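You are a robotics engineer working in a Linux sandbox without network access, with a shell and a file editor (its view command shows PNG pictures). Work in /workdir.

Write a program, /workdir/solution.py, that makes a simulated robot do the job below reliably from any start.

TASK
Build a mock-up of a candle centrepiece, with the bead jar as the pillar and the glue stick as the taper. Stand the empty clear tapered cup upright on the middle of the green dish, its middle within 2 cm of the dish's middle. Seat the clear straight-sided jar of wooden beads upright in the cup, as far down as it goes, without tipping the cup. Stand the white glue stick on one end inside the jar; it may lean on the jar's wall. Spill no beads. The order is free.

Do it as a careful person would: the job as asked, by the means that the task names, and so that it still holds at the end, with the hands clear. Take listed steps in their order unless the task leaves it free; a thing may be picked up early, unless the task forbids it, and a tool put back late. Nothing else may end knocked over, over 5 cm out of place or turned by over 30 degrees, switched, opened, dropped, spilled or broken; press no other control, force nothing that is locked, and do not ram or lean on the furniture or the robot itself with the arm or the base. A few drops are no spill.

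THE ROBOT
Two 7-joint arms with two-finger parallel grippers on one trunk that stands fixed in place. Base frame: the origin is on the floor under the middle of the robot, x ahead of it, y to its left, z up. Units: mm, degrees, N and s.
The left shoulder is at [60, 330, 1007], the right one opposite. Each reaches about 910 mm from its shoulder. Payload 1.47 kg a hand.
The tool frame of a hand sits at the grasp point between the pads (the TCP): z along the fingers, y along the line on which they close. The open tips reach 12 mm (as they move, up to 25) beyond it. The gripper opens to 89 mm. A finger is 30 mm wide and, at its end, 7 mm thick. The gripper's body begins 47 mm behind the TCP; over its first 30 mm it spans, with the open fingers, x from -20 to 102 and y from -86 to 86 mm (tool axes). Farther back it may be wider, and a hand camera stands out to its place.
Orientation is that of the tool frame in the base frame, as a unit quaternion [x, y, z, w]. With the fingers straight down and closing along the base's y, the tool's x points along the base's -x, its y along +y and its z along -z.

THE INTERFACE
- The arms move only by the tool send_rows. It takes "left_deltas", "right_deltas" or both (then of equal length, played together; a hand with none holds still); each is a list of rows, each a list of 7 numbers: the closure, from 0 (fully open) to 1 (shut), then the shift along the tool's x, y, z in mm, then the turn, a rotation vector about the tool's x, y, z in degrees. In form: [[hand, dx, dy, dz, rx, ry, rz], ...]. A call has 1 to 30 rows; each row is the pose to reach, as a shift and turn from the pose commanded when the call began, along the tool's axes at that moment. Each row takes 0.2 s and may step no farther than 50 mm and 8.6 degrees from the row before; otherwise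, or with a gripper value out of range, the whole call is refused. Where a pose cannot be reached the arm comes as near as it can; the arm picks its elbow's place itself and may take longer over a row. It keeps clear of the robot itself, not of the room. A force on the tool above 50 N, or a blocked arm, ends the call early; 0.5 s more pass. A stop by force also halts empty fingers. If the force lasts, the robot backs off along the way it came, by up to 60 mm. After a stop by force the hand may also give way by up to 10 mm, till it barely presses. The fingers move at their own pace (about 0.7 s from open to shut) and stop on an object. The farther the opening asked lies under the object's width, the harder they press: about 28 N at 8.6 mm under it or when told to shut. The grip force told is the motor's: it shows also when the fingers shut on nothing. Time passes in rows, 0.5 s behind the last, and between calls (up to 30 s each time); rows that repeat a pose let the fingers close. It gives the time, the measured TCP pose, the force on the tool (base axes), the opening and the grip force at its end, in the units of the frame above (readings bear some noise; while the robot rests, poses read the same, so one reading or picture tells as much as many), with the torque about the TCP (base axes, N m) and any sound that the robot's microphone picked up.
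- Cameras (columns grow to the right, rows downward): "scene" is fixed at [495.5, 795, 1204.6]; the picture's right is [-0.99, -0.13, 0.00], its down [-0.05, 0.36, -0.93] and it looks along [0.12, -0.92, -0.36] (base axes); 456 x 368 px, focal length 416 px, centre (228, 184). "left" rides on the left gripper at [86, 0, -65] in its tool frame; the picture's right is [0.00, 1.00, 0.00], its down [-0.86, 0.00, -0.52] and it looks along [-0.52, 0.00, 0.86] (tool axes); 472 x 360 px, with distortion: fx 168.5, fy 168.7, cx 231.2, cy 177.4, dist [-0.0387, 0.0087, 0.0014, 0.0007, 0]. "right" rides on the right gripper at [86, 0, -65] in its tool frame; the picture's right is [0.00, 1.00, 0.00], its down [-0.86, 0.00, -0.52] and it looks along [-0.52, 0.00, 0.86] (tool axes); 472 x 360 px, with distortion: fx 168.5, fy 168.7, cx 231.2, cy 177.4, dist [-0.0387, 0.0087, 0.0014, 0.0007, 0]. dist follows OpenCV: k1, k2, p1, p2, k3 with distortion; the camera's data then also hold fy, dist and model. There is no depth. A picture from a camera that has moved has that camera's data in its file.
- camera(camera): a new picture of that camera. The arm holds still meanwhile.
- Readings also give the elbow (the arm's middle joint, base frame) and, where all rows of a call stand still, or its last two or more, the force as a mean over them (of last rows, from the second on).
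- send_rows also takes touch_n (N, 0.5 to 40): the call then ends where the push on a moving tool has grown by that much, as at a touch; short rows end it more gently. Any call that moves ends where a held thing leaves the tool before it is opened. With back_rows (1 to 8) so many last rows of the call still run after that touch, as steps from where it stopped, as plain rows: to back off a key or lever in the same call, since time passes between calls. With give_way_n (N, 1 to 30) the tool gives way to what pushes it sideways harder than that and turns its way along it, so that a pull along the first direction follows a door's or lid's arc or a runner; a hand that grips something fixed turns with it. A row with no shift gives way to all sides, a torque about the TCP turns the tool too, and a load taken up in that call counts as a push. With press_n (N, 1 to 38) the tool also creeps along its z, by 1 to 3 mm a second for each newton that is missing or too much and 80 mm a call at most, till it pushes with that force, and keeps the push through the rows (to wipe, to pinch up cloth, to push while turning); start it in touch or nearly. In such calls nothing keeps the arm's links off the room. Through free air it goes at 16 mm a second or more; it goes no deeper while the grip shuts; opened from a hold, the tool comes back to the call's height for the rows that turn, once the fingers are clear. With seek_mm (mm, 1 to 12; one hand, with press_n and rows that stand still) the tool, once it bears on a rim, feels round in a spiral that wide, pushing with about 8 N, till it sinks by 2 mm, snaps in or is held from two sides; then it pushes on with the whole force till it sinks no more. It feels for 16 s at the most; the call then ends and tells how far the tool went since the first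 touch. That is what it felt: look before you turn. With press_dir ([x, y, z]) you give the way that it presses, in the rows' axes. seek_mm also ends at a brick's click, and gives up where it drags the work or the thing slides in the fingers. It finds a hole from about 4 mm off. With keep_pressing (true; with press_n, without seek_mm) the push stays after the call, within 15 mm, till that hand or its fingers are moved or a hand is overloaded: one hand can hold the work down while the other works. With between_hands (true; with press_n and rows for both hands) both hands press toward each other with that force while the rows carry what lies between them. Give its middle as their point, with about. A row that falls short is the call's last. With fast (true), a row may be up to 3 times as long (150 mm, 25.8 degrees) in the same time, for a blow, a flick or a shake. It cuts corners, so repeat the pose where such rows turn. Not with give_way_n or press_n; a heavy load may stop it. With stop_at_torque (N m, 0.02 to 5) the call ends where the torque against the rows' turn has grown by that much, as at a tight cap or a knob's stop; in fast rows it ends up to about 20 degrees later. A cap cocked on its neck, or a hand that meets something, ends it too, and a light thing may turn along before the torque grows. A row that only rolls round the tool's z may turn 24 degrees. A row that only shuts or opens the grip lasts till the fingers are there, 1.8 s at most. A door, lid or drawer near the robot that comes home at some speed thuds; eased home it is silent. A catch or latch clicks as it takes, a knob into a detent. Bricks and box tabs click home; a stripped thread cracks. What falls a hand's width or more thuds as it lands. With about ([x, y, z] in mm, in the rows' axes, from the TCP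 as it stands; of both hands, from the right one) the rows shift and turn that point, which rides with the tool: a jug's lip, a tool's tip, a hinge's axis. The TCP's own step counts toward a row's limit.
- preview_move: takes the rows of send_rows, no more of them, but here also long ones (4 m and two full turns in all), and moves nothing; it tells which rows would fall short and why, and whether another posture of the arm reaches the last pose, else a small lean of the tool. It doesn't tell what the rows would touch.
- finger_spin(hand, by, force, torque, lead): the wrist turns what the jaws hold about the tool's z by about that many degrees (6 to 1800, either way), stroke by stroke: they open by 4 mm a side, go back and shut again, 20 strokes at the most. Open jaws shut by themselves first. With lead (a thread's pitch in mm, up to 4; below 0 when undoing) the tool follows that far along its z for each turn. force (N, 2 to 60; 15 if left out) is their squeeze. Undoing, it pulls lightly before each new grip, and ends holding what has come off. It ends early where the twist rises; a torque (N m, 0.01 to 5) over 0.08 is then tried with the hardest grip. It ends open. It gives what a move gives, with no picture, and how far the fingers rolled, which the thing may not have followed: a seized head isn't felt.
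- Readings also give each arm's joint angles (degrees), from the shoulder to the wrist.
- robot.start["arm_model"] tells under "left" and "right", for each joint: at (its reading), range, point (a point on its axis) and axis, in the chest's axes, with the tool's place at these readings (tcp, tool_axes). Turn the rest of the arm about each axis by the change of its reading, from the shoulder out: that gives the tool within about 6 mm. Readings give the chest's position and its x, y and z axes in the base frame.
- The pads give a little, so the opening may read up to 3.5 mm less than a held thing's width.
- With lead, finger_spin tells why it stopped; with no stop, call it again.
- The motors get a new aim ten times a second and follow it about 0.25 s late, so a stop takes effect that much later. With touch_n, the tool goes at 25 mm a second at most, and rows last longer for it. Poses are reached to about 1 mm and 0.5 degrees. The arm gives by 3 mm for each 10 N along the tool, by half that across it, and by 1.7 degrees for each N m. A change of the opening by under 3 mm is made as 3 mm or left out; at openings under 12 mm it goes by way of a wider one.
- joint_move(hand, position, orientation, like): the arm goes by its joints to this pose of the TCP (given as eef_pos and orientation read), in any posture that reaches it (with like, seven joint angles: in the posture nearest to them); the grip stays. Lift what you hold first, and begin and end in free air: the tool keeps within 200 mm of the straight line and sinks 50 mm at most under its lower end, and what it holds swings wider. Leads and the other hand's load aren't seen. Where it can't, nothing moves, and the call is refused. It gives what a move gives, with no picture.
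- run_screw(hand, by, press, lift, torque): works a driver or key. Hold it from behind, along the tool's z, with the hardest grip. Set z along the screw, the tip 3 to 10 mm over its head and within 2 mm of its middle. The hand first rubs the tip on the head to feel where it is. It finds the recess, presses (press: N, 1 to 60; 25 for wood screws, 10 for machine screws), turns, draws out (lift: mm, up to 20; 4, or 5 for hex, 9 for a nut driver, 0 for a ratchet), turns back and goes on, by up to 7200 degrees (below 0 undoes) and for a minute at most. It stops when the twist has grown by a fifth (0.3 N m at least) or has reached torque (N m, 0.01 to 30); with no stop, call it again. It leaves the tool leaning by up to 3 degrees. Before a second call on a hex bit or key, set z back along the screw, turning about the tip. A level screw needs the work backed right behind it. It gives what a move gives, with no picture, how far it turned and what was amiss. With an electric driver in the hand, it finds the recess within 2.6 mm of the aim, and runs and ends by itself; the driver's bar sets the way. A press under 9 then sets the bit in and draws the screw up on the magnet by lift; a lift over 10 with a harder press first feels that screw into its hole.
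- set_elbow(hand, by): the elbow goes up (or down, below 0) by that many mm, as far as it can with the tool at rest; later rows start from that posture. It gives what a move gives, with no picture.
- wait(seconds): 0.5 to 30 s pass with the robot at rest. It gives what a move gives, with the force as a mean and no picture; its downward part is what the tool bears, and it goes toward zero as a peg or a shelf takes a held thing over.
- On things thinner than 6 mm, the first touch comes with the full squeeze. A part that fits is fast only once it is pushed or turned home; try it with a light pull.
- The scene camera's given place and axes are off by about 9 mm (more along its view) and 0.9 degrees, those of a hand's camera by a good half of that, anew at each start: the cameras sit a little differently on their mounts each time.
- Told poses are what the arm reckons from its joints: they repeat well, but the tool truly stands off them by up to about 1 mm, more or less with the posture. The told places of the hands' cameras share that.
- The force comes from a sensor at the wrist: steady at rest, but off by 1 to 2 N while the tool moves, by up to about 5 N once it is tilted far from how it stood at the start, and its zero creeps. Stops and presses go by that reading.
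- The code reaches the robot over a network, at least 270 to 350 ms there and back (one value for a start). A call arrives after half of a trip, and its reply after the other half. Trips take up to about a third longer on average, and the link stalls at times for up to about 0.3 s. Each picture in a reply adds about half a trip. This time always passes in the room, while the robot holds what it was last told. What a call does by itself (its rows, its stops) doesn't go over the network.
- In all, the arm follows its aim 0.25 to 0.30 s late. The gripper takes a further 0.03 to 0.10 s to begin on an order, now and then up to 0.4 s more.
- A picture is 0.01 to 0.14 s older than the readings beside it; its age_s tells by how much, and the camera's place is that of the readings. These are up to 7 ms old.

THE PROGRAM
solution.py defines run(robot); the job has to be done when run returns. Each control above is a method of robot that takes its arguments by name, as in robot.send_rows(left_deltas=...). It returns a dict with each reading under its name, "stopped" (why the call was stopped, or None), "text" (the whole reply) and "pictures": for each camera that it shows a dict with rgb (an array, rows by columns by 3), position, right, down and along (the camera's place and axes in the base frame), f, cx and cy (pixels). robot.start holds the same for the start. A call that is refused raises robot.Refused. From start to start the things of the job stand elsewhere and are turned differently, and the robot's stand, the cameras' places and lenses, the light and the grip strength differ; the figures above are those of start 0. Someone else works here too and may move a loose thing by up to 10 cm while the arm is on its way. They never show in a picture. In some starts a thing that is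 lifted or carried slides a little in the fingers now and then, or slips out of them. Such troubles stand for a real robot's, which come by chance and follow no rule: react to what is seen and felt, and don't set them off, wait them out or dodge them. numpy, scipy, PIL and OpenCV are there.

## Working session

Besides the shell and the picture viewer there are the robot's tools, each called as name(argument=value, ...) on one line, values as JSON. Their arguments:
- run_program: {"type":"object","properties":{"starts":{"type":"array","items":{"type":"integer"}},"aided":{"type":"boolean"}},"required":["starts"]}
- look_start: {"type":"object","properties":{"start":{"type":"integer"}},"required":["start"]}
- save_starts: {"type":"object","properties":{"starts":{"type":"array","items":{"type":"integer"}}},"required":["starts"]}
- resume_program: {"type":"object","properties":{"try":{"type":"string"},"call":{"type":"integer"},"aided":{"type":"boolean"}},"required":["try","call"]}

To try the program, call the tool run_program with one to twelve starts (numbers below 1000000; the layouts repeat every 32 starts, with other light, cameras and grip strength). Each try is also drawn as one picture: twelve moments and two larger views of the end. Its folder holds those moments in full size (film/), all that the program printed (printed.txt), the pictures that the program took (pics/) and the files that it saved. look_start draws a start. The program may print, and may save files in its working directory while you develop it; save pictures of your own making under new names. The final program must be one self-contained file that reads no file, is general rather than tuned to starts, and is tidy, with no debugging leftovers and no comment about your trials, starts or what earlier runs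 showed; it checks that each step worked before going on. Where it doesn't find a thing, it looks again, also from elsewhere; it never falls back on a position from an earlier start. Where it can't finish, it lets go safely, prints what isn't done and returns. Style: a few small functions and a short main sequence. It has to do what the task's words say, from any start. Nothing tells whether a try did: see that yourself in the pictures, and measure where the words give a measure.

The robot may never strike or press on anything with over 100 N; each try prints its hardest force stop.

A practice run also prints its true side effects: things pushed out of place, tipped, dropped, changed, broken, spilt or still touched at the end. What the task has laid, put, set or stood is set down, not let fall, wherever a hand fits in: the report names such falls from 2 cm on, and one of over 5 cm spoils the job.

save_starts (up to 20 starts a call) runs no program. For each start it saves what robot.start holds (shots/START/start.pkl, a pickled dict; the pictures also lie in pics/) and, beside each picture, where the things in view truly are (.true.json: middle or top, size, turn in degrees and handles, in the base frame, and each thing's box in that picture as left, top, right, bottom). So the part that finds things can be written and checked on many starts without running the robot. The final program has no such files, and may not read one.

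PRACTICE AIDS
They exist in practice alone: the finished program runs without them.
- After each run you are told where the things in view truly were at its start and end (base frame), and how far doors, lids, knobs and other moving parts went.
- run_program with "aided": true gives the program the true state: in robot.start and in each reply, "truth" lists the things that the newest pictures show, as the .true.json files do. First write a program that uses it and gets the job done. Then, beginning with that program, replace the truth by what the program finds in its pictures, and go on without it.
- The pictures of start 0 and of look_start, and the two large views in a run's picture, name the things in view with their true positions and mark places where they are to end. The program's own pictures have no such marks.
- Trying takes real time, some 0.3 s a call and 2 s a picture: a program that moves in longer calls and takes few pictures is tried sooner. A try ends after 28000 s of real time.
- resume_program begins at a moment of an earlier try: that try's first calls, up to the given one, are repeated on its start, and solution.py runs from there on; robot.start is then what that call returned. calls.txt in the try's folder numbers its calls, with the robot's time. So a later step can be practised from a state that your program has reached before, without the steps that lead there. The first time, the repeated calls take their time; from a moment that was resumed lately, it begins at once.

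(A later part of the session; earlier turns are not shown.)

```bash
cd /workdir && wc -l dev/*.py && cat dev/main.py
```

```text
   48 dev/bundle.py
  721 dev/main.py
   42 dev/mlib.py
   12 dev/mont.py
    8 dev/summ.py
   21 dev/tint.py
   13 dev/tops.py
   72 dev/v0.py
   37 dev/v1.py
   77 dev/wrap.py
 1051 total
"""Candle centrepiece: the cup on the green dish, the bead jar in the cup, the glue stick in the jar.

Things are found in top views made from the hand cameras' pictures. The program
looks at the dish, does the next missing step and looks again. What no hand can
take all the way is passed on by way of a free spot on the table.
Units: mm, degrees, N; base frame.
"""
from collections import namedtuple

import cv2
import numpy as np
from scipy.ndimage import map_coordinates
from scipy.optimize import least_squares
from scipy.spatial.transform import Rotation

UP = np.array([0.0, 0.0, 1.0])
TABLE = 760.0
SHOULDER = {"left": np.array([60.0, 330.0]), "right": np.array([60.0, -330.0])}
OPEN = 88.8
SLANT = 45                  # lean of the hand from straight down, for looking and for round things
REACH, REACH_DOWN = 850, 705    # from the shoulder, with the hand slanted and straight down
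CLEAR = TABLE + 200         # the empty hand passes over everything at this height

Round = namedtuple("Round", "radius height grasp_height width")
ROUND = {"dish": Round(63.6, 25, None, None), "cup": Round(42.0, 90, 75, 82.5), "jar": Round(34.1, 85, 85, 67.0)}
IN_DISH, IN_CUP = TABLE + 4, TABLE + 39     # heights of the feet of the cup and the jar when in place
STICK_LENGTH, STICK_WIDTH = 100, 11
STICK_HELD = 18             # length of the stick between the pads
STICK_AHEAD = 21            # its axis lies this far beyond the TCP
FINGER_HALF = 15


class Setback(Exception):
    """A step went wrong and can be tried again."""


class Stuck(Exception):
    """The job cannot be finished."""


def apart(a, b):
    return float(np.hypot(a[0] - b[0], a[1] - b[1]))


def heading(degrees):
    return np.array([np.cos(np.radians(degrees)), np.sin(np.radians(degrees))])


def wrap(degrees):
    return (degrees + 180) % 360 - 180


def at(xy, z):
    return np.array([xy[0], xy[1], z], float)


# ---------------------------------------------------------------- seeing

class View:
    """A hand camera's picture; mount is the camera's shift and turn from its told place."""

    def __init__(self, picture, mount):
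        self.picture = picture
        self.rgb = picture["rgb"].astype(np.float32)
        self.remount(mount)

    def remount(self, mount):
        told = np.array([self.picture[k] for k in ("right", "down", "along")]).T
        self.place = self.picture["position"] + told @ mount[:3]
        self.axes = told @ Rotation.from_rotvec(mount[3:], degrees=True).as_matrix()
        return self

    def pixels(self, points):
        lens = self.picture
        q = (points - self.place) @ self.axes
        x, y = (np.clip(q[..., i] / np.maximum(q[..., 2], 1), -2, 2) for i in (0, 1))
        k1, k2, p1, p2 = lens["dist"][:4]
        r = x * x + y * y
        gain = 1 + k1 * r + k2 * r * r
        u = lens["f"] * (x * gain + 2 * p1 * x * y + p2 * (r + 2 * x * x)) + lens["cx"]
        v = lens["fy"] * (y * gain + 2 * p2 * x * y + p1 * (r + 2 * y * y)) + lens["cy"]
        return np.stack([u, v], -1)

    def colours(self, points):
        """Log colours seen at a 2-D array of points; black outside the picture."""
        uv = self.pixels(points).astype(np.float32)
        return np.log(np.maximum(cv2.remap(self.rgb, uv, None, cv2.INTER_CUBIC), 0) + 10)

    def top(self, grid, z):
        """The picture as seen from straight above, for what lies at height z."""
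        return self.colours(np.dstack([grid, np.full(grid.shape[:2], z)]))

    def table_colour(self):
        colours = np.log(cv2.blur(self.rgb[:240], (5, 5)).reshape(-1, 3) + 10)
        usable = colours[colours.max(1) < np.log(255)]
        light = usable.mean(1)
        return np.median(usable[light >= np.median(light)], axis=0)


def square(centre, half, step, yaw=0):
    """A grid of places round a centre; its first axis runs along yaw."""
    line = np.arange(-int(half / step), int(half / step) + 1) * step
    return centre + line[:, None, None] * heading(yaw) + line[None, :, None] * heading(yaw + 90)


def blur(image, sigma):
    return cv2.GaussianBlur(image, (0, 0), sigma)


def ring_mean(image, inner, outer):
    """At each pixel, the mean of the image between two radii."""
    r = np.hypot(*np.mgrid[-int(outer):int(outer) + 1, -int(outer):int(outer) + 1])
    kernel = ((r >= inner) & (r <= outer)).astype(np.float32)
    return cv2.filter2D(image.astype(np.float32), -1, kernel / kernel.sum())


def rim_score(shade, radius, step, enough, weight=1.0):
    """At each pixel, the share of a circle along which the shade rises outward."""
    dx, dy = np.gradient(blur(shade, 1.0), step)
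    gain = weight / np.maximum(np.hypot(dx, dy), enough)
    n = int(radius / step) + 3
    x, y = np.mgrid[-n:n + 1, -n:n + 1]
    r = np.hypot(x, y) + 1e-6
    band = np.exp(-(r - radius / step) ** 2)
    band /= band.sum() * r
    return cv2.filter2D(dx * gain, -1, band * x) + cv2.filter2D(dy * gain, -1, band * y)


def dish_score(view, grid, step, foot):
    top = view.top(grid, foot + ROUND["dish"].height) - view.table_colour()
    green = top[..., 1] - np.maximum(top[..., 0], top[..., 2])
    rim = rim_score(-green, ROUND["dish"].radius, step, 0.015)
    return rim * np.minimum(ring_mean(green > 0.07, 0, 60 / step) / 0.3, 1)


def cup_score(view, grid, step, foot):
    """The cup is a faint blue-grey disc; edges with a strong change of colour are not its rim."""
    top = view.top(grid, foot + ROUND["cup"].height) - view.table_colour()
    tint = blur(top[..., 1] - top[..., 0], 1.5)
    colourless = np.exp(-(np.hypot(*np.gradient(tint, step)) / 0.025) ** 2)
    rim = rim_score(top[..., :2].mean(2), ROUND["cup"].radius, step, 0.012, colourless)
    tinted = ring_mean(np.clip(tint / 0.03, -1, 1), 0, 38 / step)
    return rim * (0.7 + 0.3 * tinted)


def bead_score(view, grid, step, foot):
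    """The beads are a brown, speckled disc with little brown round it."""
    top = view.top(grid, foot + 15) - view.table_colour()
    brown = np.clip((top[..., 0] - top[..., 2] - 0.15) / 0.15, 0, 1)
    grey = top.mean(2)
    speckle = np.abs(blur(grey, 1 / step) - blur(grey, 4 / step))
    speckled = np.minimum(ring_mean(speckle, 0, 20 / step) / 0.04, 1)
    return ring_mean(brown, 0, 27 / step) * speckled - ring_mean(brown, 55 / step, 65 / step) / 2


def jar_score(view, grid, step, foot):
    top = view.top(grid, foot + ROUND["jar"].height)
    rim = rim_score(top.mean(2), ROUND["jar"].radius, step, 0.012)
    return 0.7 * bead_score(view, grid, step, foot) + 0.3 * rim


SCORE = {"dish": (dish_score, 0.5), "cup": (cup_score, 0.5), "jar": (jar_score, 0.6)}
Sighting = namedtuple("Sighting", "place yaw score")


def find_round(view, name, near, within, foot=TABLE):
    """The best match for a round thing within a distance of a place, or None."""
    step = 1.0 if within <= 150 else 2.0
    grid = square(near, within + 70, step)
    rate, least = SCORE[name]
    score = rate(view, grid, step, foot)
    allowed = np.linalg.norm(grid - near, axis=2) <= within
    i, j = np.unravel_index(np.where(allowed, score, -1).argmax(), score.shape)
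    if score[i, j] < least:
        return None
    around = score[i - 1:i + 2, j - 1:j + 2]
    weight = np.maximum(around - around.mean(), 1e-9)[..., None]
    return Sighting((grid[i - 1:i + 2, j - 1:j + 2] * weight).sum((0, 1)) / weight.sum(), 0, score[i, j])


def bare_table(top, step):
    """Where a top view, taken against the table's colour, shows nothing but the white table."""
    top = blur(top, 2 / step)
    return (top.mean(2) > -0.6) & (np.ptp(top, axis=2) < 0.13)


def match_stick(view, near, within, yaw, step):
    """The stick is a light strip between two faint shadows, lying on bare table."""
    grid = square(near, within + 75, step, yaw)
    top = view.top(grid, TABLE + STICK_WIDTH / 2) - view.table_colour()
    grey = cv2.blur(blur(top.mean(2), 1 / step), (1, int(6 / step)))
    core = cv2.blur(grey, (int(3 / step) * 2 + 1, 1))
    shadow = cv2.erode(grey, np.ones((1, 3)))
    side = int(round(7 / step))
    strip = sum(np.clip((core - np.roll(shadow, s, 1)) / 0.03, -1, 1) for s in (side, -side)) / 2
    size = np.ones((int(24 / step),) * 2, np.uint8)
    calm = cv2.morphologyEx(grey, cv2.MORPH_GRADIENT, size) < 0.45
    strip *= calm & cv2.erode(bare_table(top, step).astype(np.uint8), size).astype(bool)
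    along = np.abs(np.arange(-int(70 / step), int(70 / step) + 1) * step)
    kernel = np.where(along <= STICK_LENGTH / 2, 1.0, -1.0)[:, None] * step / STICK_LENGTH
    score = blur(cv2.filter2D(strip, -1, kernel), 1.0)
    score[np.linalg.norm(grid - near, axis=2) > within] = -1
    best = np.unravel_index(score.argmax(), score.shape)
    return Sighting(grid[best], yaw, score[best])


def find_stick(view, near, within):
    best = max((match_stick(view, near, within, yaw, 2.0) for yaw in range(0, 180, 5)), key=lambda s: s.score)
    best = max((match_stick(view, best.place, 12, best.yaw + d, 1.0) for d in range(-4, 5)), key=lambda s: s.score)
    return best if best.score > 0.5 else None


def find(view, name, near, within, foot=TABLE):
    return find_stick(view, near, within) if name == "stick" else find_round(view, name, near, within, foot)


def finger_edges(hand):
    """Points on the outlines of the open fingers, and beside each a point within the finger."""
    outline = [((16.1, 2.9, 9.3), (16.1, 6.7, 9.3), 5), ((11.7, 0.4, 10.2), (-12.2, 0.4, 10.2), 10),
               ((-14.2, 0.4, 8.2), (-14.4, 0.4, -16), 10), ((16.1, 7.2, 8.3), (16.3, 7.2, -0.7), 8)]
    for side in (1, -1):
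        for first, last, count in outline:
            points = np.vstack([np.linspace(first, last, count), (5, 2, 0)])
            yield hand.place + hand.attitude.apply((points + (0, OPEN / 2, 0)) * (1, side, 1))


def fit_mount(view, hand):
    """How the camera truly sits on the hand, from where it sees the open fingers."""
    points, outward = [], []
    for edge in finger_edges(hand):
        uv = view.pixels(edge)
        normal = (uv[-2] - uv[0])[::-1] * (1, -1)
        normal *= np.sign(normal @ (uv[0] - uv[-1])) / np.linalg.norm(normal)
        points += list(edge[:-1])
        outward += [normal] * (len(edge) - 1)
    points, outward = np.array(points), np.array(outward)

    def rise(image, uv, across):
        outside, inside = (map_coordinates(image, (uv + s * across * outward).T[::-1], order=1).T for s in (1, -1))
        return outside - inside

    grey = view.rgb.mean(2)
    shifts = np.mgrid[-16:17, -16:17, -26:27:2].reshape(3, -1).T
    uv = view.pixels(points - (shifts @ view.axes.T)[:, None])
    match = np.minimum(rise(blur(np.log(grey + 10), 1), uv, 1.5), 0.6).mean(1)
    if match.max() < 0.4:
        return None
    mount = np.r_[shifts[match.argmax()], 0.0, 0.0, 0.0]
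    offsets = np.arange(-2.5, 2.6, 0.1)
    for _ in range(3):
        uv = view.remount(mount).pixels(points)
        steep = rise(grey, uv + offsets[:, None, None] * outward, 0.7)
        weight = np.maximum(steep - 0.7 * steep.max(0), 1e-9)
        seen = uv + (offsets @ weight / weight.sum(0))[:, None] * outward
        mount = least_squares(
            lambda m: np.r_[((view.remount(m).pixels(points) - seen) * outward).sum(1), 1.5 * m[3:]],
            mount, loss="soft_l1", f_scale=0.5).x
    return mount


# ---------------------------------------------------------------- moving

class Hand:
    """One arm. The tool leans outward by tilt in the upright plane through the shoulder,
    and is rolled about its own axis; at roll 0 the camera is on top."""

    def __init__(self, robot, side):
        self.robot, self.side = robot, side
        self.sign = 1 if side == "left" else -1
        self.mount = np.zeros(6)
        self.asked, self.holding = OPEN, None
        self.read(robot.start)
        self.place, self.attitude = self.measured
        model = robot.start["arm_model"][side]
        wrist = model["at"][6] * np.sign(np.dot(model["axis"][6], model["tool_axes"][2]))
        self.tilt, self.roll = 0.0, wrist
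        self.take_measured()

    def read(self, reply):
        self.opening = reply[self.side + "_opening"]
        self.measured = np.array(reply[self.side + "_eef_pos"]), Rotation.from_quat(reply[self.side + "_orientation"])

    def take_measured(self):
        self.place, self.attitude = self.measured
        self.tilt = np.degrees(np.arccos(np.clip(-self.attitude.apply(UP)[2], -1, 1)))
        off = self.aimed(self.place, self.tilt, self.roll).inv() * self.attitude
        self.roll += off.as_rotvec(degrees=True)[2]

    def bearing(self, xy):
        offset = xy[:2] - SHOULDER[self.side]
        return np.degrees(np.arctan2(offset[1], offset[0]))

    def outward(self, xy):
        return heading(self.bearing(xy))

    def stretch(self, *places):
        return max(apart(place, SHOULDER[self.side]) for place in places)

    def aimed(self, place, tilt, roll):
        return Rotation.from_euler("ZYZ", [self.bearing(place), 180 - tilt, 180 + roll], degrees=True)
< truncated lines 330-364 >
...t.as_rotvec() / 4) * self.attitude
        return False

    def lift_to(self, z):
        if self.place[2] < z - 3:
            self.move(at(self.place, z))

    def jaws(self, opening):
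        self.asked, self.holding = opening, None
        self.send([np.zeros(6)])

    def grip(self, name, width):
        self.jaws(width - 9)
        if abs(self.opening - width) > 3:
            raise Setback(f"the fingers did not shut on the {name}")
        self.holding = name

    def park(self):
        """Wait high at the side, with the elbow straight above the arm."""
        place = at(SHOULDER[self.side] + 420 * heading(12 * self.sign), TABLE + 300)
        self.lift_to(CLEAR)
        self.move(place, 25, 0)
        try:
            self.read(self.robot.joint_move(
                hand=self.side, position=place.tolist(), orientation=self.aimed(place, 25, 0).as_quat().tolist(),
                like=[-12, -30, 0, 135, 0, 50, 0]))
            self.take_measured()
        except self.robot.Refused:
            pass

    def look(self):
        return View(self.robot.camera(camera=self.side)["pictures"][self.side], self.mount)


# ---------------------------------------------------------------- the job

class Bench:
    """The two hands, and where the things were last seen."""

    def __init__(self, robot):
        self.hands = [Hand(robot, side) for side in SHOULDER]
        self.active = None
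        self.seen = {}
        self.grid = square(np.array([700.0, 0.0]), 500, 5.0)
        self.bare = np.zeros(self.grid.shape[:2], bool)

    def use(self, hand):
        if self.active not in (None, hand):
            self.active.park()
        self.active = hand
        return hand

    def hand_for(self, *places):
        """The hand at work if it reaches these places, else the nearer one."""
        if self.active and self.active.stretch(*places) < REACH - 40:
            return self.active
        return min(self.hands, key=lambda hand: hand.stretch(*places))

    def place(self, name):
        return self.seen[name].place


def get_ready(bench):
    """Fit each camera's mount, then note the bare table and where the things stand."""
    for hand in bench.hands:
        hand.park()
    for hand in bench.hands[::-1]:
        bench.use(hand)
        for y in (200, 100, 300):
            hand.move(at((720, y * hand.sign), CLEAR + 30), SLANT, 0)
            hand.read(hand.robot.wait(seconds=0.5))
            hand.take_measured()
            mount = fit_mount(hand.look(), hand)
            if mount is not None:
                hand.mount = mount
                break
        else:
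            raise Stuck(f"the {hand.side} camera does not show its fingers")
        for y in (250, 50):
            survey(bench, hand, (580, y * hand.sign), ("dish", "cup", "jar", "stick"))


def survey(bench, hand, xy, names):
    """Look over the table from high up and keep the best sighting of each thing."""
    bench.use(hand).lift_to(CLEAR)
    hand.move(at(xy, CLEAR + 30), SLANT, 0)
    view = hand.look()
    in_front = view.pixels(np.dstack([bench.grid, np.full(bench.bare.shape, TABLE)]))[..., 1] < 270
    bench.bare |= in_front & bare_table(view.top(bench.grid, TABLE) - view.table_colour(), 5.0)
    for name in names:
        sighting = find(view, name, view.place[:2] + 90 * hand.outward(view.place), 300)
        if sighting and (name not in bench.seen or sighting.score > bench.seen[name].score):
            bench.seen[name] = sighting


def look_over(hand, xy, z=CLEAR):
    """A picture from nearly straight above a place."""
    if apart(hand.place, xy) > 70:
        hand.lift_to(CLEAR)
    hand.move(at(xy - 45 * hand.outward(xy), z), SLANT, 0)
    return hand.look()


def locate(bench, name, hand=None):
    """See a thing from above. If it is not where it was, search the table for it."""
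    lookouts = [(x, y) for x in (600, 720) for y in (-150, 150, -380, 380)]
    while True:
        for _ in range(3):
            if name not in bench.seen:
                break
            last = bench.place(name)
            viewer = bench.use(hand or bench.hand_for(last))
            if viewer.stretch(last) > REACH + 30:
                viewer = bench.use(bench.hand_for(last))
            sighting = find(look_over(viewer, last), name, last, 130)
            if not sighting:
                del bench.seen[name]
                break
            bench.seen[name] = sighting
            if apart(sighting.place, last) < 30:
                return sighting.place
        if not lookouts:
            raise Stuck(f"the {name} was not found")
        xy = lookouts.pop(0)
        survey(bench, min(bench.hands, key=lambda h: h.stretch(xy)), xy, [name])


def free_spot(bench, name, reach):
    """Bare table that both hands reach, as far as may be from the other things."""
    room = cv2.distanceTransform(bench.bare.astype(np.uint8), cv2.DIST_L2, 3) * 5.0
    stretch = np.max([np.linalg.norm(bench.grid - shoulder, axis=2) for shoulder in SHOULDER.values()], axis=0)
    others = np.min([np.linalg.norm(bench.grid - s.place, axis=2) for n, s in bench.seen.items() if n != name], axis=0)
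    worth = np.minimum(others, 220) + np.minimum(room, 100) - 0.1 * stretch
    worth[(stretch > reach) | (room < 45) | (others < 125)] = -np.inf
    if not np.isfinite(worth.max()):
        raise Stuck(f"there is no free spot to pass the {name} on")
    return bench.grid[np.unravel_index(worth.argmax(), worth.shape)]


def foot_height(bench, name):
    on_dish = name == "cup" and apart(bench.place("cup"), bench.place("dish")) < 30
    return IN_DISH if on_dish else TABLE


def pick_round(bench, hand, name):
    """Take the cup or the jar by its top, after a last look from close by."""
    shape, foot = ROUND[name], foot_height(bench, name)
    for _ in range(4):
        last = bench.place(name)
        view = look_over(hand, last, foot + shape.grasp_height + 45)
        sighting = find(view, name, last, 110, foot)
        if not sighting:
            raise Setback(f"the {name} is no longer there")
        bench.seen[name] = sighting
        if hand.stretch(sighting.place) > REACH + 15:
            raise Setback(f"the {name} has moved out of reach")
        if apart(sighting.place, last) < 3:
            break
    else:
        raise Setback(f"the {name} keeps moving")
    if hand.move(at(sighting.place, foot + shape.grasp_height), touch=4):
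        raise Setback(f"the fingers met something on the way to the {name}")
    hand.grip(name, shape.width)


def carry(bench, hand, xy):
    """Carry low over the table, and higher only where the other tall thing is in the way."""
    name = hand.holding
    other = bench.seen.get("jar" if name == "cup" else "cup")
    way = np.linspace(hand.place[:2], xy, 50)
    blocked = other is not None and np.linalg.norm(way - other.place, axis=1).min() < 110
    z = TABLE + (115 if blocked else 45) + ROUND[name].grasp_height
    hand.lift_to(z)
    hand.move(at(xy, hand.place[2]))


def let_go(hand):
    """Open the fingers and draw them back along their length."""
    hand.jaws(OPEN)
    hand.move(hand.place - 60 * hand.attitude.apply(UP))


def set_down(bench, hand, foot):
    """Lower the held round thing till it bears, and let go only if that is at the right height."""
    name = hand.holding
    level = foot + ROUND[name].grasp_height
    if not hand.move(at(hand.place, level - 12), touch=4) or hand.place[2] > level + 12:
        raise Setback(f"the {name} did not come to rest at the right height")
    bench.seen[name] = Sighting(hand.place[:2], 0, 1.0)
    let_go(hand)


def side_look(hand, goal):
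    """A place beside the goal, on the way there, from which the fingers do not hide it."""
    across = heading(hand.bearing(goal) + 90)
    return goal + 160 * across * (1 if (hand.place[:2] - goal) @ across > 0 else -1)


def cup_onto_dish(bench, hand):
    dish = bench.place("dish")
    for _ in range(3):
        carry(bench, hand, dish)
        sighting = find(hand.look(), "dish", dish, 120)
        if not sighting or hand.stretch(sighting.place) > REACH + 15:
            break
        bench.seen["dish"] = sighting
        if apart(sighting.place, dish) < 4:
            return set_down(bench, hand, IN_DISH)
        dish = sighting.place
    raise Setback("the dish has moved")


def jar_into_cup(bench, hand):
    cup = bench.place("cup")
    hand.look()
    carry(bench, hand, side_look(hand, cup))
    hand.lift_to(IN_DISH + ROUND["cup"].height + 22 + ROUND["jar"].grasp_height)
    sighting = find(hand.look(), "cup", cup, 25, IN_DISH)
    if not sighting or apart(sighting.place, cup) > 6:
        raise Setback("the cup has moved")
    hand.move(at(cup, hand.place[2]))
    hand.look()
    set_down(bench, hand, IN_CUP)


def bring_round(bench, name, goal, finish):
    """Take the cup or the jar to its goal, or to where the other hand can go on with it."""
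    hand = bench.hand_for(bench.place(name), bench.place(goal))
    direct = hand.stretch(bench.place(name), bench.place(goal)) <= REACH
    if not direct:
        hand = bench.hand_for(bench.place(name))
    elif hand is not bench.active:
        inspect(bench, hand)
    locate(bench, name, hand)
    if bench.active is not hand:
        return
    pick_round(bench, hand, name)
    if direct:
        finish(bench, hand)
    else:
        carry(bench, hand, free_spot(bench, name, REACH - 60))
        set_down(bench, hand, TABLE)


def stick_grasp(bench, hand):
    """The place and the roll for taking the better end of the stick from straight above."""
    stick, choices = bench.seen["stick"], []
    for yaw in (stick.yaw, stick.yaw + 180):
        xy = stick.place + heading(yaw) * (STICK_LENGTH / 2 - STICK_HELD + FINGER_HALF)
        roll = wrap(hand.bearing(xy) - yaw)
        crowded = max(0, 150 - apart(xy + 70 * heading(yaw), bench.place("cup")))
        cost = max(hand.stretch(xy), REACH_DOWN - 40) + 0.1 * abs(roll) + crowded
        choices.append((cost, xy, np.clip(roll, -170, 170)))
    return min(choices, key=lambda choice: choice[0])[1:]


def pick_stick(bench, hand):
    """Pinch one end of the lying stick, so that it hangs down once the hand is level."""
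    for _ in range(4):
        last = bench.place("stick")
        xy, roll = stick_grasp(bench, hand)
        if hand.stretch(xy) > REACH_DOWN:
            raise Setback("the stick has moved out of reach")
        hand.move(at(xy, max(hand.place[2], TABLE + 130)), 0, roll)
        hand.move(at(xy, TABLE + 70))
        sighting = find(hand.look(), "stick", last, 110)
        if not sighting:
            raise Setback("the stick is no longer there")
        bench.seen["stick"] = sighting
        if apart(sighting.place, last) < 15:
            break
    else:
        raise Setback("the stick keeps moving")
    xy, roll = stick_grasp(bench, hand)
    hand.jaws(28)
    hand.move(at(xy, TABLE + 45), 0, roll)
    if not hand.move(at(xy, TABLE + 16), touch=3) or hand.place[2] > TABLE + 29:
        raise Setback("the fingers did not come down on the table")
    hand.move(hand.place + 1.5 * UP)
    hand.grip("stick", STICK_WIDTH)
    hand.lift_to(TABLE + 60)


def lay_stick(bench, hand, spot):
    """Lay the stick down across the two arms' middle line, with the held end on this hand's side."""
    yaw = 90 * hand.sign
    xy = spot + heading(yaw) * (STICK_LENGTH / 2 - STICK_HELD + FINGER_HALF)
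    hand.move(at(xy, hand.place[2]), 0, wrap(hand.bearing(xy) - yaw))
    hand.move(at(xy, TABLE + 45))
    hand.move(at(xy, TABLE + 16), touch=3)
    hand.move(hand.place + 1.5 * UP)
    bench.seen["stick"] = Sighting(spot, 90, 1.0)
    hand.jaws(28)
    hand.lift_to(TABLE + 70)
    hand.jaws(OPEN)


def stand_stick(bench, hand):
    """Turn the stick upright, lower it into the middle of the jar and push it down among the beads."""
    jar = bench.place("jar")
    rim = IN_CUP + ROUND["jar"].height
    over = rim + STICK_LENGTH + 22
    hand.lift_to(TABLE + 100)
    hand.move(at(side_look(hand, jar), CLEAR), SLANT, 0)
    sighting = find(hand.look(), "dish", bench.place("dish"), 25)
    if not sighting or apart(sighting.place, bench.place("dish")) > 10:
        raise Setback("the dish has moved")
    hand.move(at(hand.place, over), 90)
    hand.move(at(jar - 70 * hand.outward(jar), over))
    hand.look()
    xy = jar - STICK_AHEAD * hand.outward(jar)
    hand.move(at(xy, over))
    hand.move(at(xy, rim + FINGER_HALF + 5), touch=4)
    if hand.place[2] > rim + FINGER_HALF + 30:
        raise Setback("the stick met something above the beads")
    hand.look()
    hand.jaws(45)
    hand.lift_to(over)
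    hand.jaws(OPEN)
    bench.stood = True


def bring_stick(bench):
    stick = locate(bench, "stick")
    able = [hand for hand in bench.hands if hand.stretch(stick_grasp(bench, hand)[0]) <= REACH_DOWN]
    if not able:
        raise Stuck("the stick lies out of reach")
    hand = min(able, key=lambda hand: hand.stretch(bench.place("jar")))
    if hand is not bench.active:
        locate(bench, "stick", hand)
    pick_stick(bench, hand)
    if hand.stretch(bench.place("jar")) <= REACH + 10:
        stand_stick(bench, hand)
    else:
        lay_stick(bench, hand, free_spot(bench, "stick", REACH_DOWN))


def inspect(bench, hand=None):
    """Look at the dish from above and return the name of the first thing that it still lacks."""
    dish = locate(bench, "dish", hand)
    view = bench.active.look()
    jar = find(view, "jar", dish, 25, IN_CUP)
    if jar:
        bench.seen["jar"] = bench.seen["cup"] = jar
        return None if getattr(bench, "stood", False) else "stick"
    cup = find(view, "cup", dish, 25, IN_DISH)
    if cup:
        bench.seen["cup"] = cup
    return "jar" if cup and apart(cup.place, dish) < 12 else "cup"


def put_back(bench):
    """After a setback: set a held thing down where it was taken, and get the hand clear."""
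    hand = bench.active
    if hand.holding == "stick":
        hand.lift_to(CLEAR + 50)
        lay_stick(bench, hand, bench.place("stick"))
    elif hand.holding:
        name = hand.holding
        hand.lift_to(min(hand.place[2] + 70, CLEAR + 10))
        carry(bench, hand, bench.place(name))
        set_down(bench, hand, foot_height(bench, name))
    else:
        hand.jaws(OPEN)
    hand.lift_to(CLEAR)


def run(robot):
    bench = Bench(robot)
    get_ready(bench)
    for _ in range(16):
        try:
            missing = inspect(bench)
            if missing is None:
                break
            if missing not in bench.seen:
                locate(bench, missing)
            if missing == "cup":
                bring_round(bench, "cup", "dish", cup_onto_dish)
            elif missing == "jar":
                bring_round(bench, "jar", "cup", jar_into_cup)
            else:
                bring_stick(bench)
        except Setback as setback:
            print("Trying again:", setback)
            put_back(bench)
    bench.active.park()
```

```bash
cd /workdir && cat dev/wrap.py dev/build.sh dev/ev.sh dev/mont.py && ls runs
```

```text
# ======== development wrapper ========
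import pickle as _pk, sys as _sys, traceback as _tb
_N = {'rinsing cup': 'cup', 'bead jar': 'jar', 'green dish': 'dish', 'glue stick': 'stick'}
_S = dict(T={}, n=0, t=0, rel=None, calls=0)
_log = None
def _L(*a):
    print('%6.1f' % _S['t'], *a, file=_log); _log.flush()
def _where():
    f = _sys._getframe(2); out = []
    while f:
        n = f.f_code.co_name
        if n not in ('run', '_run', 'call', '<genexpr>', 'send', 'look', '<module>') and f.f_code.co_filename == _where.__code__.co_filename: out.append(n)
        f = f.f_back
    return out
class _Proxy:
    def __init__(s, r): s.r = r; s.start = r.start; s.Refused = r.Refused; s.note(r.start, '')
    def note(s, rep, w):
        held = [h.holding for h in _S.get('hands', []) if h.holding]
        _S['fresh'] = {_N[t['name']] for t in rep.get('truth') or [] if t['name'] in _N}
        for t in rep.get('truth') or []:
            k = _N.get(t['name'])
            if not k: continue
            o = _S['T'].get(k)
            if o and k not in held and np.linalg.norm(np.subtract(o['centre'], t['centre'])) > 3.5:
                _L('!!MOVED', k, o['centre'], '->', t['centre'], 'tilt', t['tilt'], 'yaw', o['yaw'], t['yaw'], w)
            _S['T'][k] = t
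    def __getattr__(s, name):
        def call(**kw):
            w = _where(); _S['calls'] += 1
            try: rep = getattr(s.r, name)(**kw)
            except s.r.Refused as e: _L('!!REFUSED', name, e, w); raise
            _S['t'] = rep.get('t', _S['t']); s.note(rep, '/'.join(w[:3]))
            if name == 'camera':
                c = kw['camera']; h = [h for h in _S['hands'] if h.side == c][0]; _S['n'] += 1
                nm = '%02d_%s_%s' % (_S['n'], c[0], '.'.join(x for x in w[:3][::-1] if x != 'look_over'))
                _pk.dump(dict(pictures={c: dict(rep['pictures'][c])}, truth=rep.get('truth') or [], arm=(h.measured[0], h.measured[1].as_quat(), h.opening), cmd=(h.place, h.attitude.as_quat()), mount=h.mount, holding=h.holding), open(nm + '.pkl', 'wb'))
                _L('#%d' % _S['calls'], 'pic', nm)
            else:
                c = kw.get('hand') or ('left' if 'left_deltas' in kw else 'right' if 'right_deltas' in kw else None)
                if c:
                    h = [h for h in _S['hands'] if h.side == c][0]; p = np.array(rep[c + '_eef_pos']); x = ''
                    if h.holding in _S['fresh']:
                        t = _S['T'][h.holding]; rel = Rotation.from_quat(rep[c + '_orientation']).inv().apply(t['centre'] - p)
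                        x = 'rel %s tilt %s' % (rel.round(1), t['tilt'])
                        if _S['rel'] is not None and np.linalg.norm(rel - _S['rel']) > 2.5: x += ' !!SLID %s %s' % (h.holding, (rel - _S['rel']).round(1)); _S['rel'] = rel
                        if _S['rel'] is None: _S['rel'] = rel
                    elif not h.holding: _S['rel'] = None
                    _L('#%d' % _S['calls'], c[0], '/'.join(w[:3]), p, 'o', rep[c + '_opening'], 'F', rep[c + '_contact_force'], 'q', np.round(rep[c + '_joint angles']).astype(int), (rep['stopped'] or '')[:70], x)
            return rep
        return call
_find, _run, _Bench = find, run, Bench
def find(view, name, near, within, foot=TABLE):
    s = _find(view, name, near, within, foot); t = _S['T'].get(name)
    msg = 'find %s w%d foot %d: %s' % (name, within, foot, s and (s.place.round(1).tolist(), s.yaw, round(float(s.score), 2)))
    if t:
        c = np.array(t['centre']); there = apart(c, near) <= within and name in _S['fresh'] and (name == 'stick' or abs(t['foot_top_z'][0] - foot) < 12)
        if s: msg += ' err %s' % (s.place - c[:2]).round(1) + (' !!WRONG' if apart(s.place, c) > (20 if within > 150 else 4) else '')
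        elif there: msg += ' !!MISSED' if within <= 150 else ' missed'
        if USE_TRUTH:
            if not there: s = None
            elif not s or apart(s.place, c) > (20 if within > 150 else 3): s = Sighting(c[:2], s.yaw if s and apart(s.place, c) < 20 else 90 if name == 'stick' else 0, 1.0)
    _L('   ', msg); return s
class Bench(_Bench):
    def __init__(s, r): _Bench.__init__(s, r); _S['hands'] = s.hands
def run(robot):
    global _log, print
    _log = open('log.txt', 'w'); np.set_printoptions(suppress=True)
    import builtins
    def print(*a, **k):
        if 'file' not in k: _L('!!PRINT', *a); _S.setdefault('said', []).append(' '.join(map(str, a)))
        else: builtins.print(*a, **k)
    try: _run(_Proxy(robot))
    except Exception: _L('!!CRASH', _tb.format_exc()); builtins.print('CRASH')
    _L('END', {k: (t['centre'], t['tilt'], t['foot_top_z']) for k, t in _S['T'].items()}, [h.mount.round(1).tolist() for h in _S['hands']])
    builtins.print('; '.join(_S.get('said', []))[-200:])
cd /workdir; cp dev/main.py solution.py
[ "$1" = final ] && exit
cat dev/wrap.py >> solution.py
[ "$1" = truth ] && echo "USE_TRUTH = True" >> solution.py || echo "USE_TRUTH = False" >> solution.py
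python3 -c "import solution"
for d in "$@"; do echo "== $d"; grep -e '!!' -e END $d/log.txt | sed -e 's/\.0\([],]\)/\1/g' -e 's/ o [0-9.]* F .* q \[[^]]*\]//' | cut -c1-${W:-200} | tail -${N:-14}; done
import sys,pickle,numpy as np,cv2
def load(f):
    r=pickle.load(open(f,'rb')); return list(r['pictures'].values())[0],r
if __name__=='__main__':
    out,cols,sc=sys.argv[1],int(sys.argv[2]),float(sys.argv[3]); ims=[]
    for f in sys.argv[4:]:
        im=load(f)[0]['rgb'] if f.endswith('pkl') else cv2.imread(f)[...,::-1]
        c=np.zeros((368,472,3),np.uint8); c[:im.shape[0],:im.shape[1]]=im
        c=cv2.resize(c,None,fx=sc,fy=sc,interpolation=cv2.INTER_CUBIC)
        cv2.putText(c,f.split('/')[-1][:-4],(5,15),0,.5,(255,0,0),1); ims.append(c)
    while len(ims)%cols: ims.append(ims[0]*0)
    cv2.imwrite(out,np.vstack([np.hstack(ims[i:i+cols]) for i in range(0,len(ims),cols)])[...,::-1])
003_start0
004_start2
005_start2
006_start0
006_start1
006_start3
006_start4
006_start5
006_start6
006_start7
006_start8
```

```bash
cd /workdir && sed -n 280,325p dev/main.py; bash dev/build.sh truth
```

```text
        self.opening = reply[self.side + "_opening"]
        self.measured = np.array(reply[self.side + "_eef_pos"]), Rotation.from_quat(reply[self.side + "_orientation"])

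    def take_measured(self):
        self.place, self.attitude = self.measured
        self.tilt = np.degrees(np.arccos(np.clip(-self.attitude.apply(UP)[2], -1, 1)))
        off = self.aimed(self.place, self.tilt, self.roll).inv() * self.attitude
        self.roll += off.as_rotvec(degrees=True)[2]

    def bearing(self, xy):
        offset = xy[:2] - SHOULDER[self.side]
        return np.degrees(np.arctan2(offset[1], offset[0]))

    def outward(self, xy):
        return heading(self.bearing(xy))

    def stretch(self, *places):
        return max(apart(place, SHOULDER[self.side]) for place in places)

    def aimed(self, place, tilt, roll):
        return Rotation.from_euler("ZYZ", [self.bearing(place), 180 - tilt, 180 + roll], degrees=True)

    def send(self, rows, **options):
        closure = 1 - self.asked / OPEN
        reply = self.robot.send_rows(**{self.side + "_deltas": [[closure, *map(float, row)] for row in rows]}, **options)
        self.read(reply)
        if self.holding and ("left the tool" in (reply["stopped"] or "") or self.opening < self.asked + 2.5):
            lost, self.holding = self.holding, None
            self.take_measured()
            raise Setback(f"the {lost} slipped out of the fingers")
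        return reply["stopped"]

    def move(self, place, tilt=None, roll=None, touch=None):
        """Go there in a straight line. With touch, stop at that force and tell whether it was felt."""
        begin = np.r_[self.place, self.tilt, self.roll]
        end = np.r_[place, self.tilt if tilt is None else tilt, self.roll if roll is None else roll]
        length = np.linalg.norm(end[:3] - begin[:3])
        turn = np.abs(end[3:] - begin[3:]).sum() + abs(self.bearing(end) - self.bearing(begin))
        count = int(max(length / (18 if self.holding else 28), turn / 4.5)) + 1
        eased = (1 - np.cos(np.linspace(0, np.pi, count + 1)[1:])) / 2
        path = begin + eased[:, None] * (end - begin)
        for part in np.array_split(path, (count + 29) // 30):
            poses = [(p[:3], self.aimed(p[:3], *p[3:])) for p in part]
            back = self.attitude.inv()
            rows = [np.r_[back.apply(p - self.place), (back * a).as_rotvec(degrees=True)] for p, a in poses]
            stopped = self.send(rows, **({"touch_n": touch} if touch else {}))
```

run_program(starts=[0,1], aided=true)

```text
start 0: the program ran to its end; ended at 339 s after 155 calls; force stops 0; side effects: none; picture: runs/007_start0/film.png
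truly, at the start (base frame, mm): rinsing cup middle [755.0, -150.0, 805.0], turned 82.0 degrees; green dish middle [683.0, 239.0, 773.0], turned -112.0 degrees; bead jar middle [737.0, -289.0, 803.0], turned 48.0 degrees; glue stick middle [630.0, -200.0, 765.0], turned 0.0 degrees
truly, at the end (base frame, mm): rinsing cup middle [674.0, 227.0, 809.0], turned 107.0 degrees; green dish middle [683.0, 239.0, 773.0], turned -112.0 degrees; bead jar middle [673.0, 226.0, 842.0], turned 89.0 degrees; glue stick middle [858.0, 294.0, 766.0], turned -12.0 degrees
Trying again: the fingers did not shut on the stick; Trying again: the stick slipped out of the fingers

start 1: the program ran to its end; ended at 294 s after 136 calls; force stops 0; side effects: none; picture: runs/007_start1/film.png
truly, at the start (base frame, mm): rinsing cup middle [683.0, -75.0, 805.0], turned -84.0 degrees; green dish middle [776.0, 236.0, 773.0], turned 24.0 degrees; bead jar middle [870.0, -329.0, 803.0], turned -4.0 degrees; glue stick middle [680.0, -200.0, 765.0], turned 0.0 degrees
truly, at the end (base frame, mm): rinsing cup middle [778.0, 238.0, 809.0], turned -59.0 degrees; green dish middle [776.0, 236.0, 773.0], turned 24.0 degrees; bead jar middle [778.0, 238.0, 842.0], turned 42.0 degrees; glue stick middle [766.0, 228.0, 858.0], turned -6.0 degrees
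```

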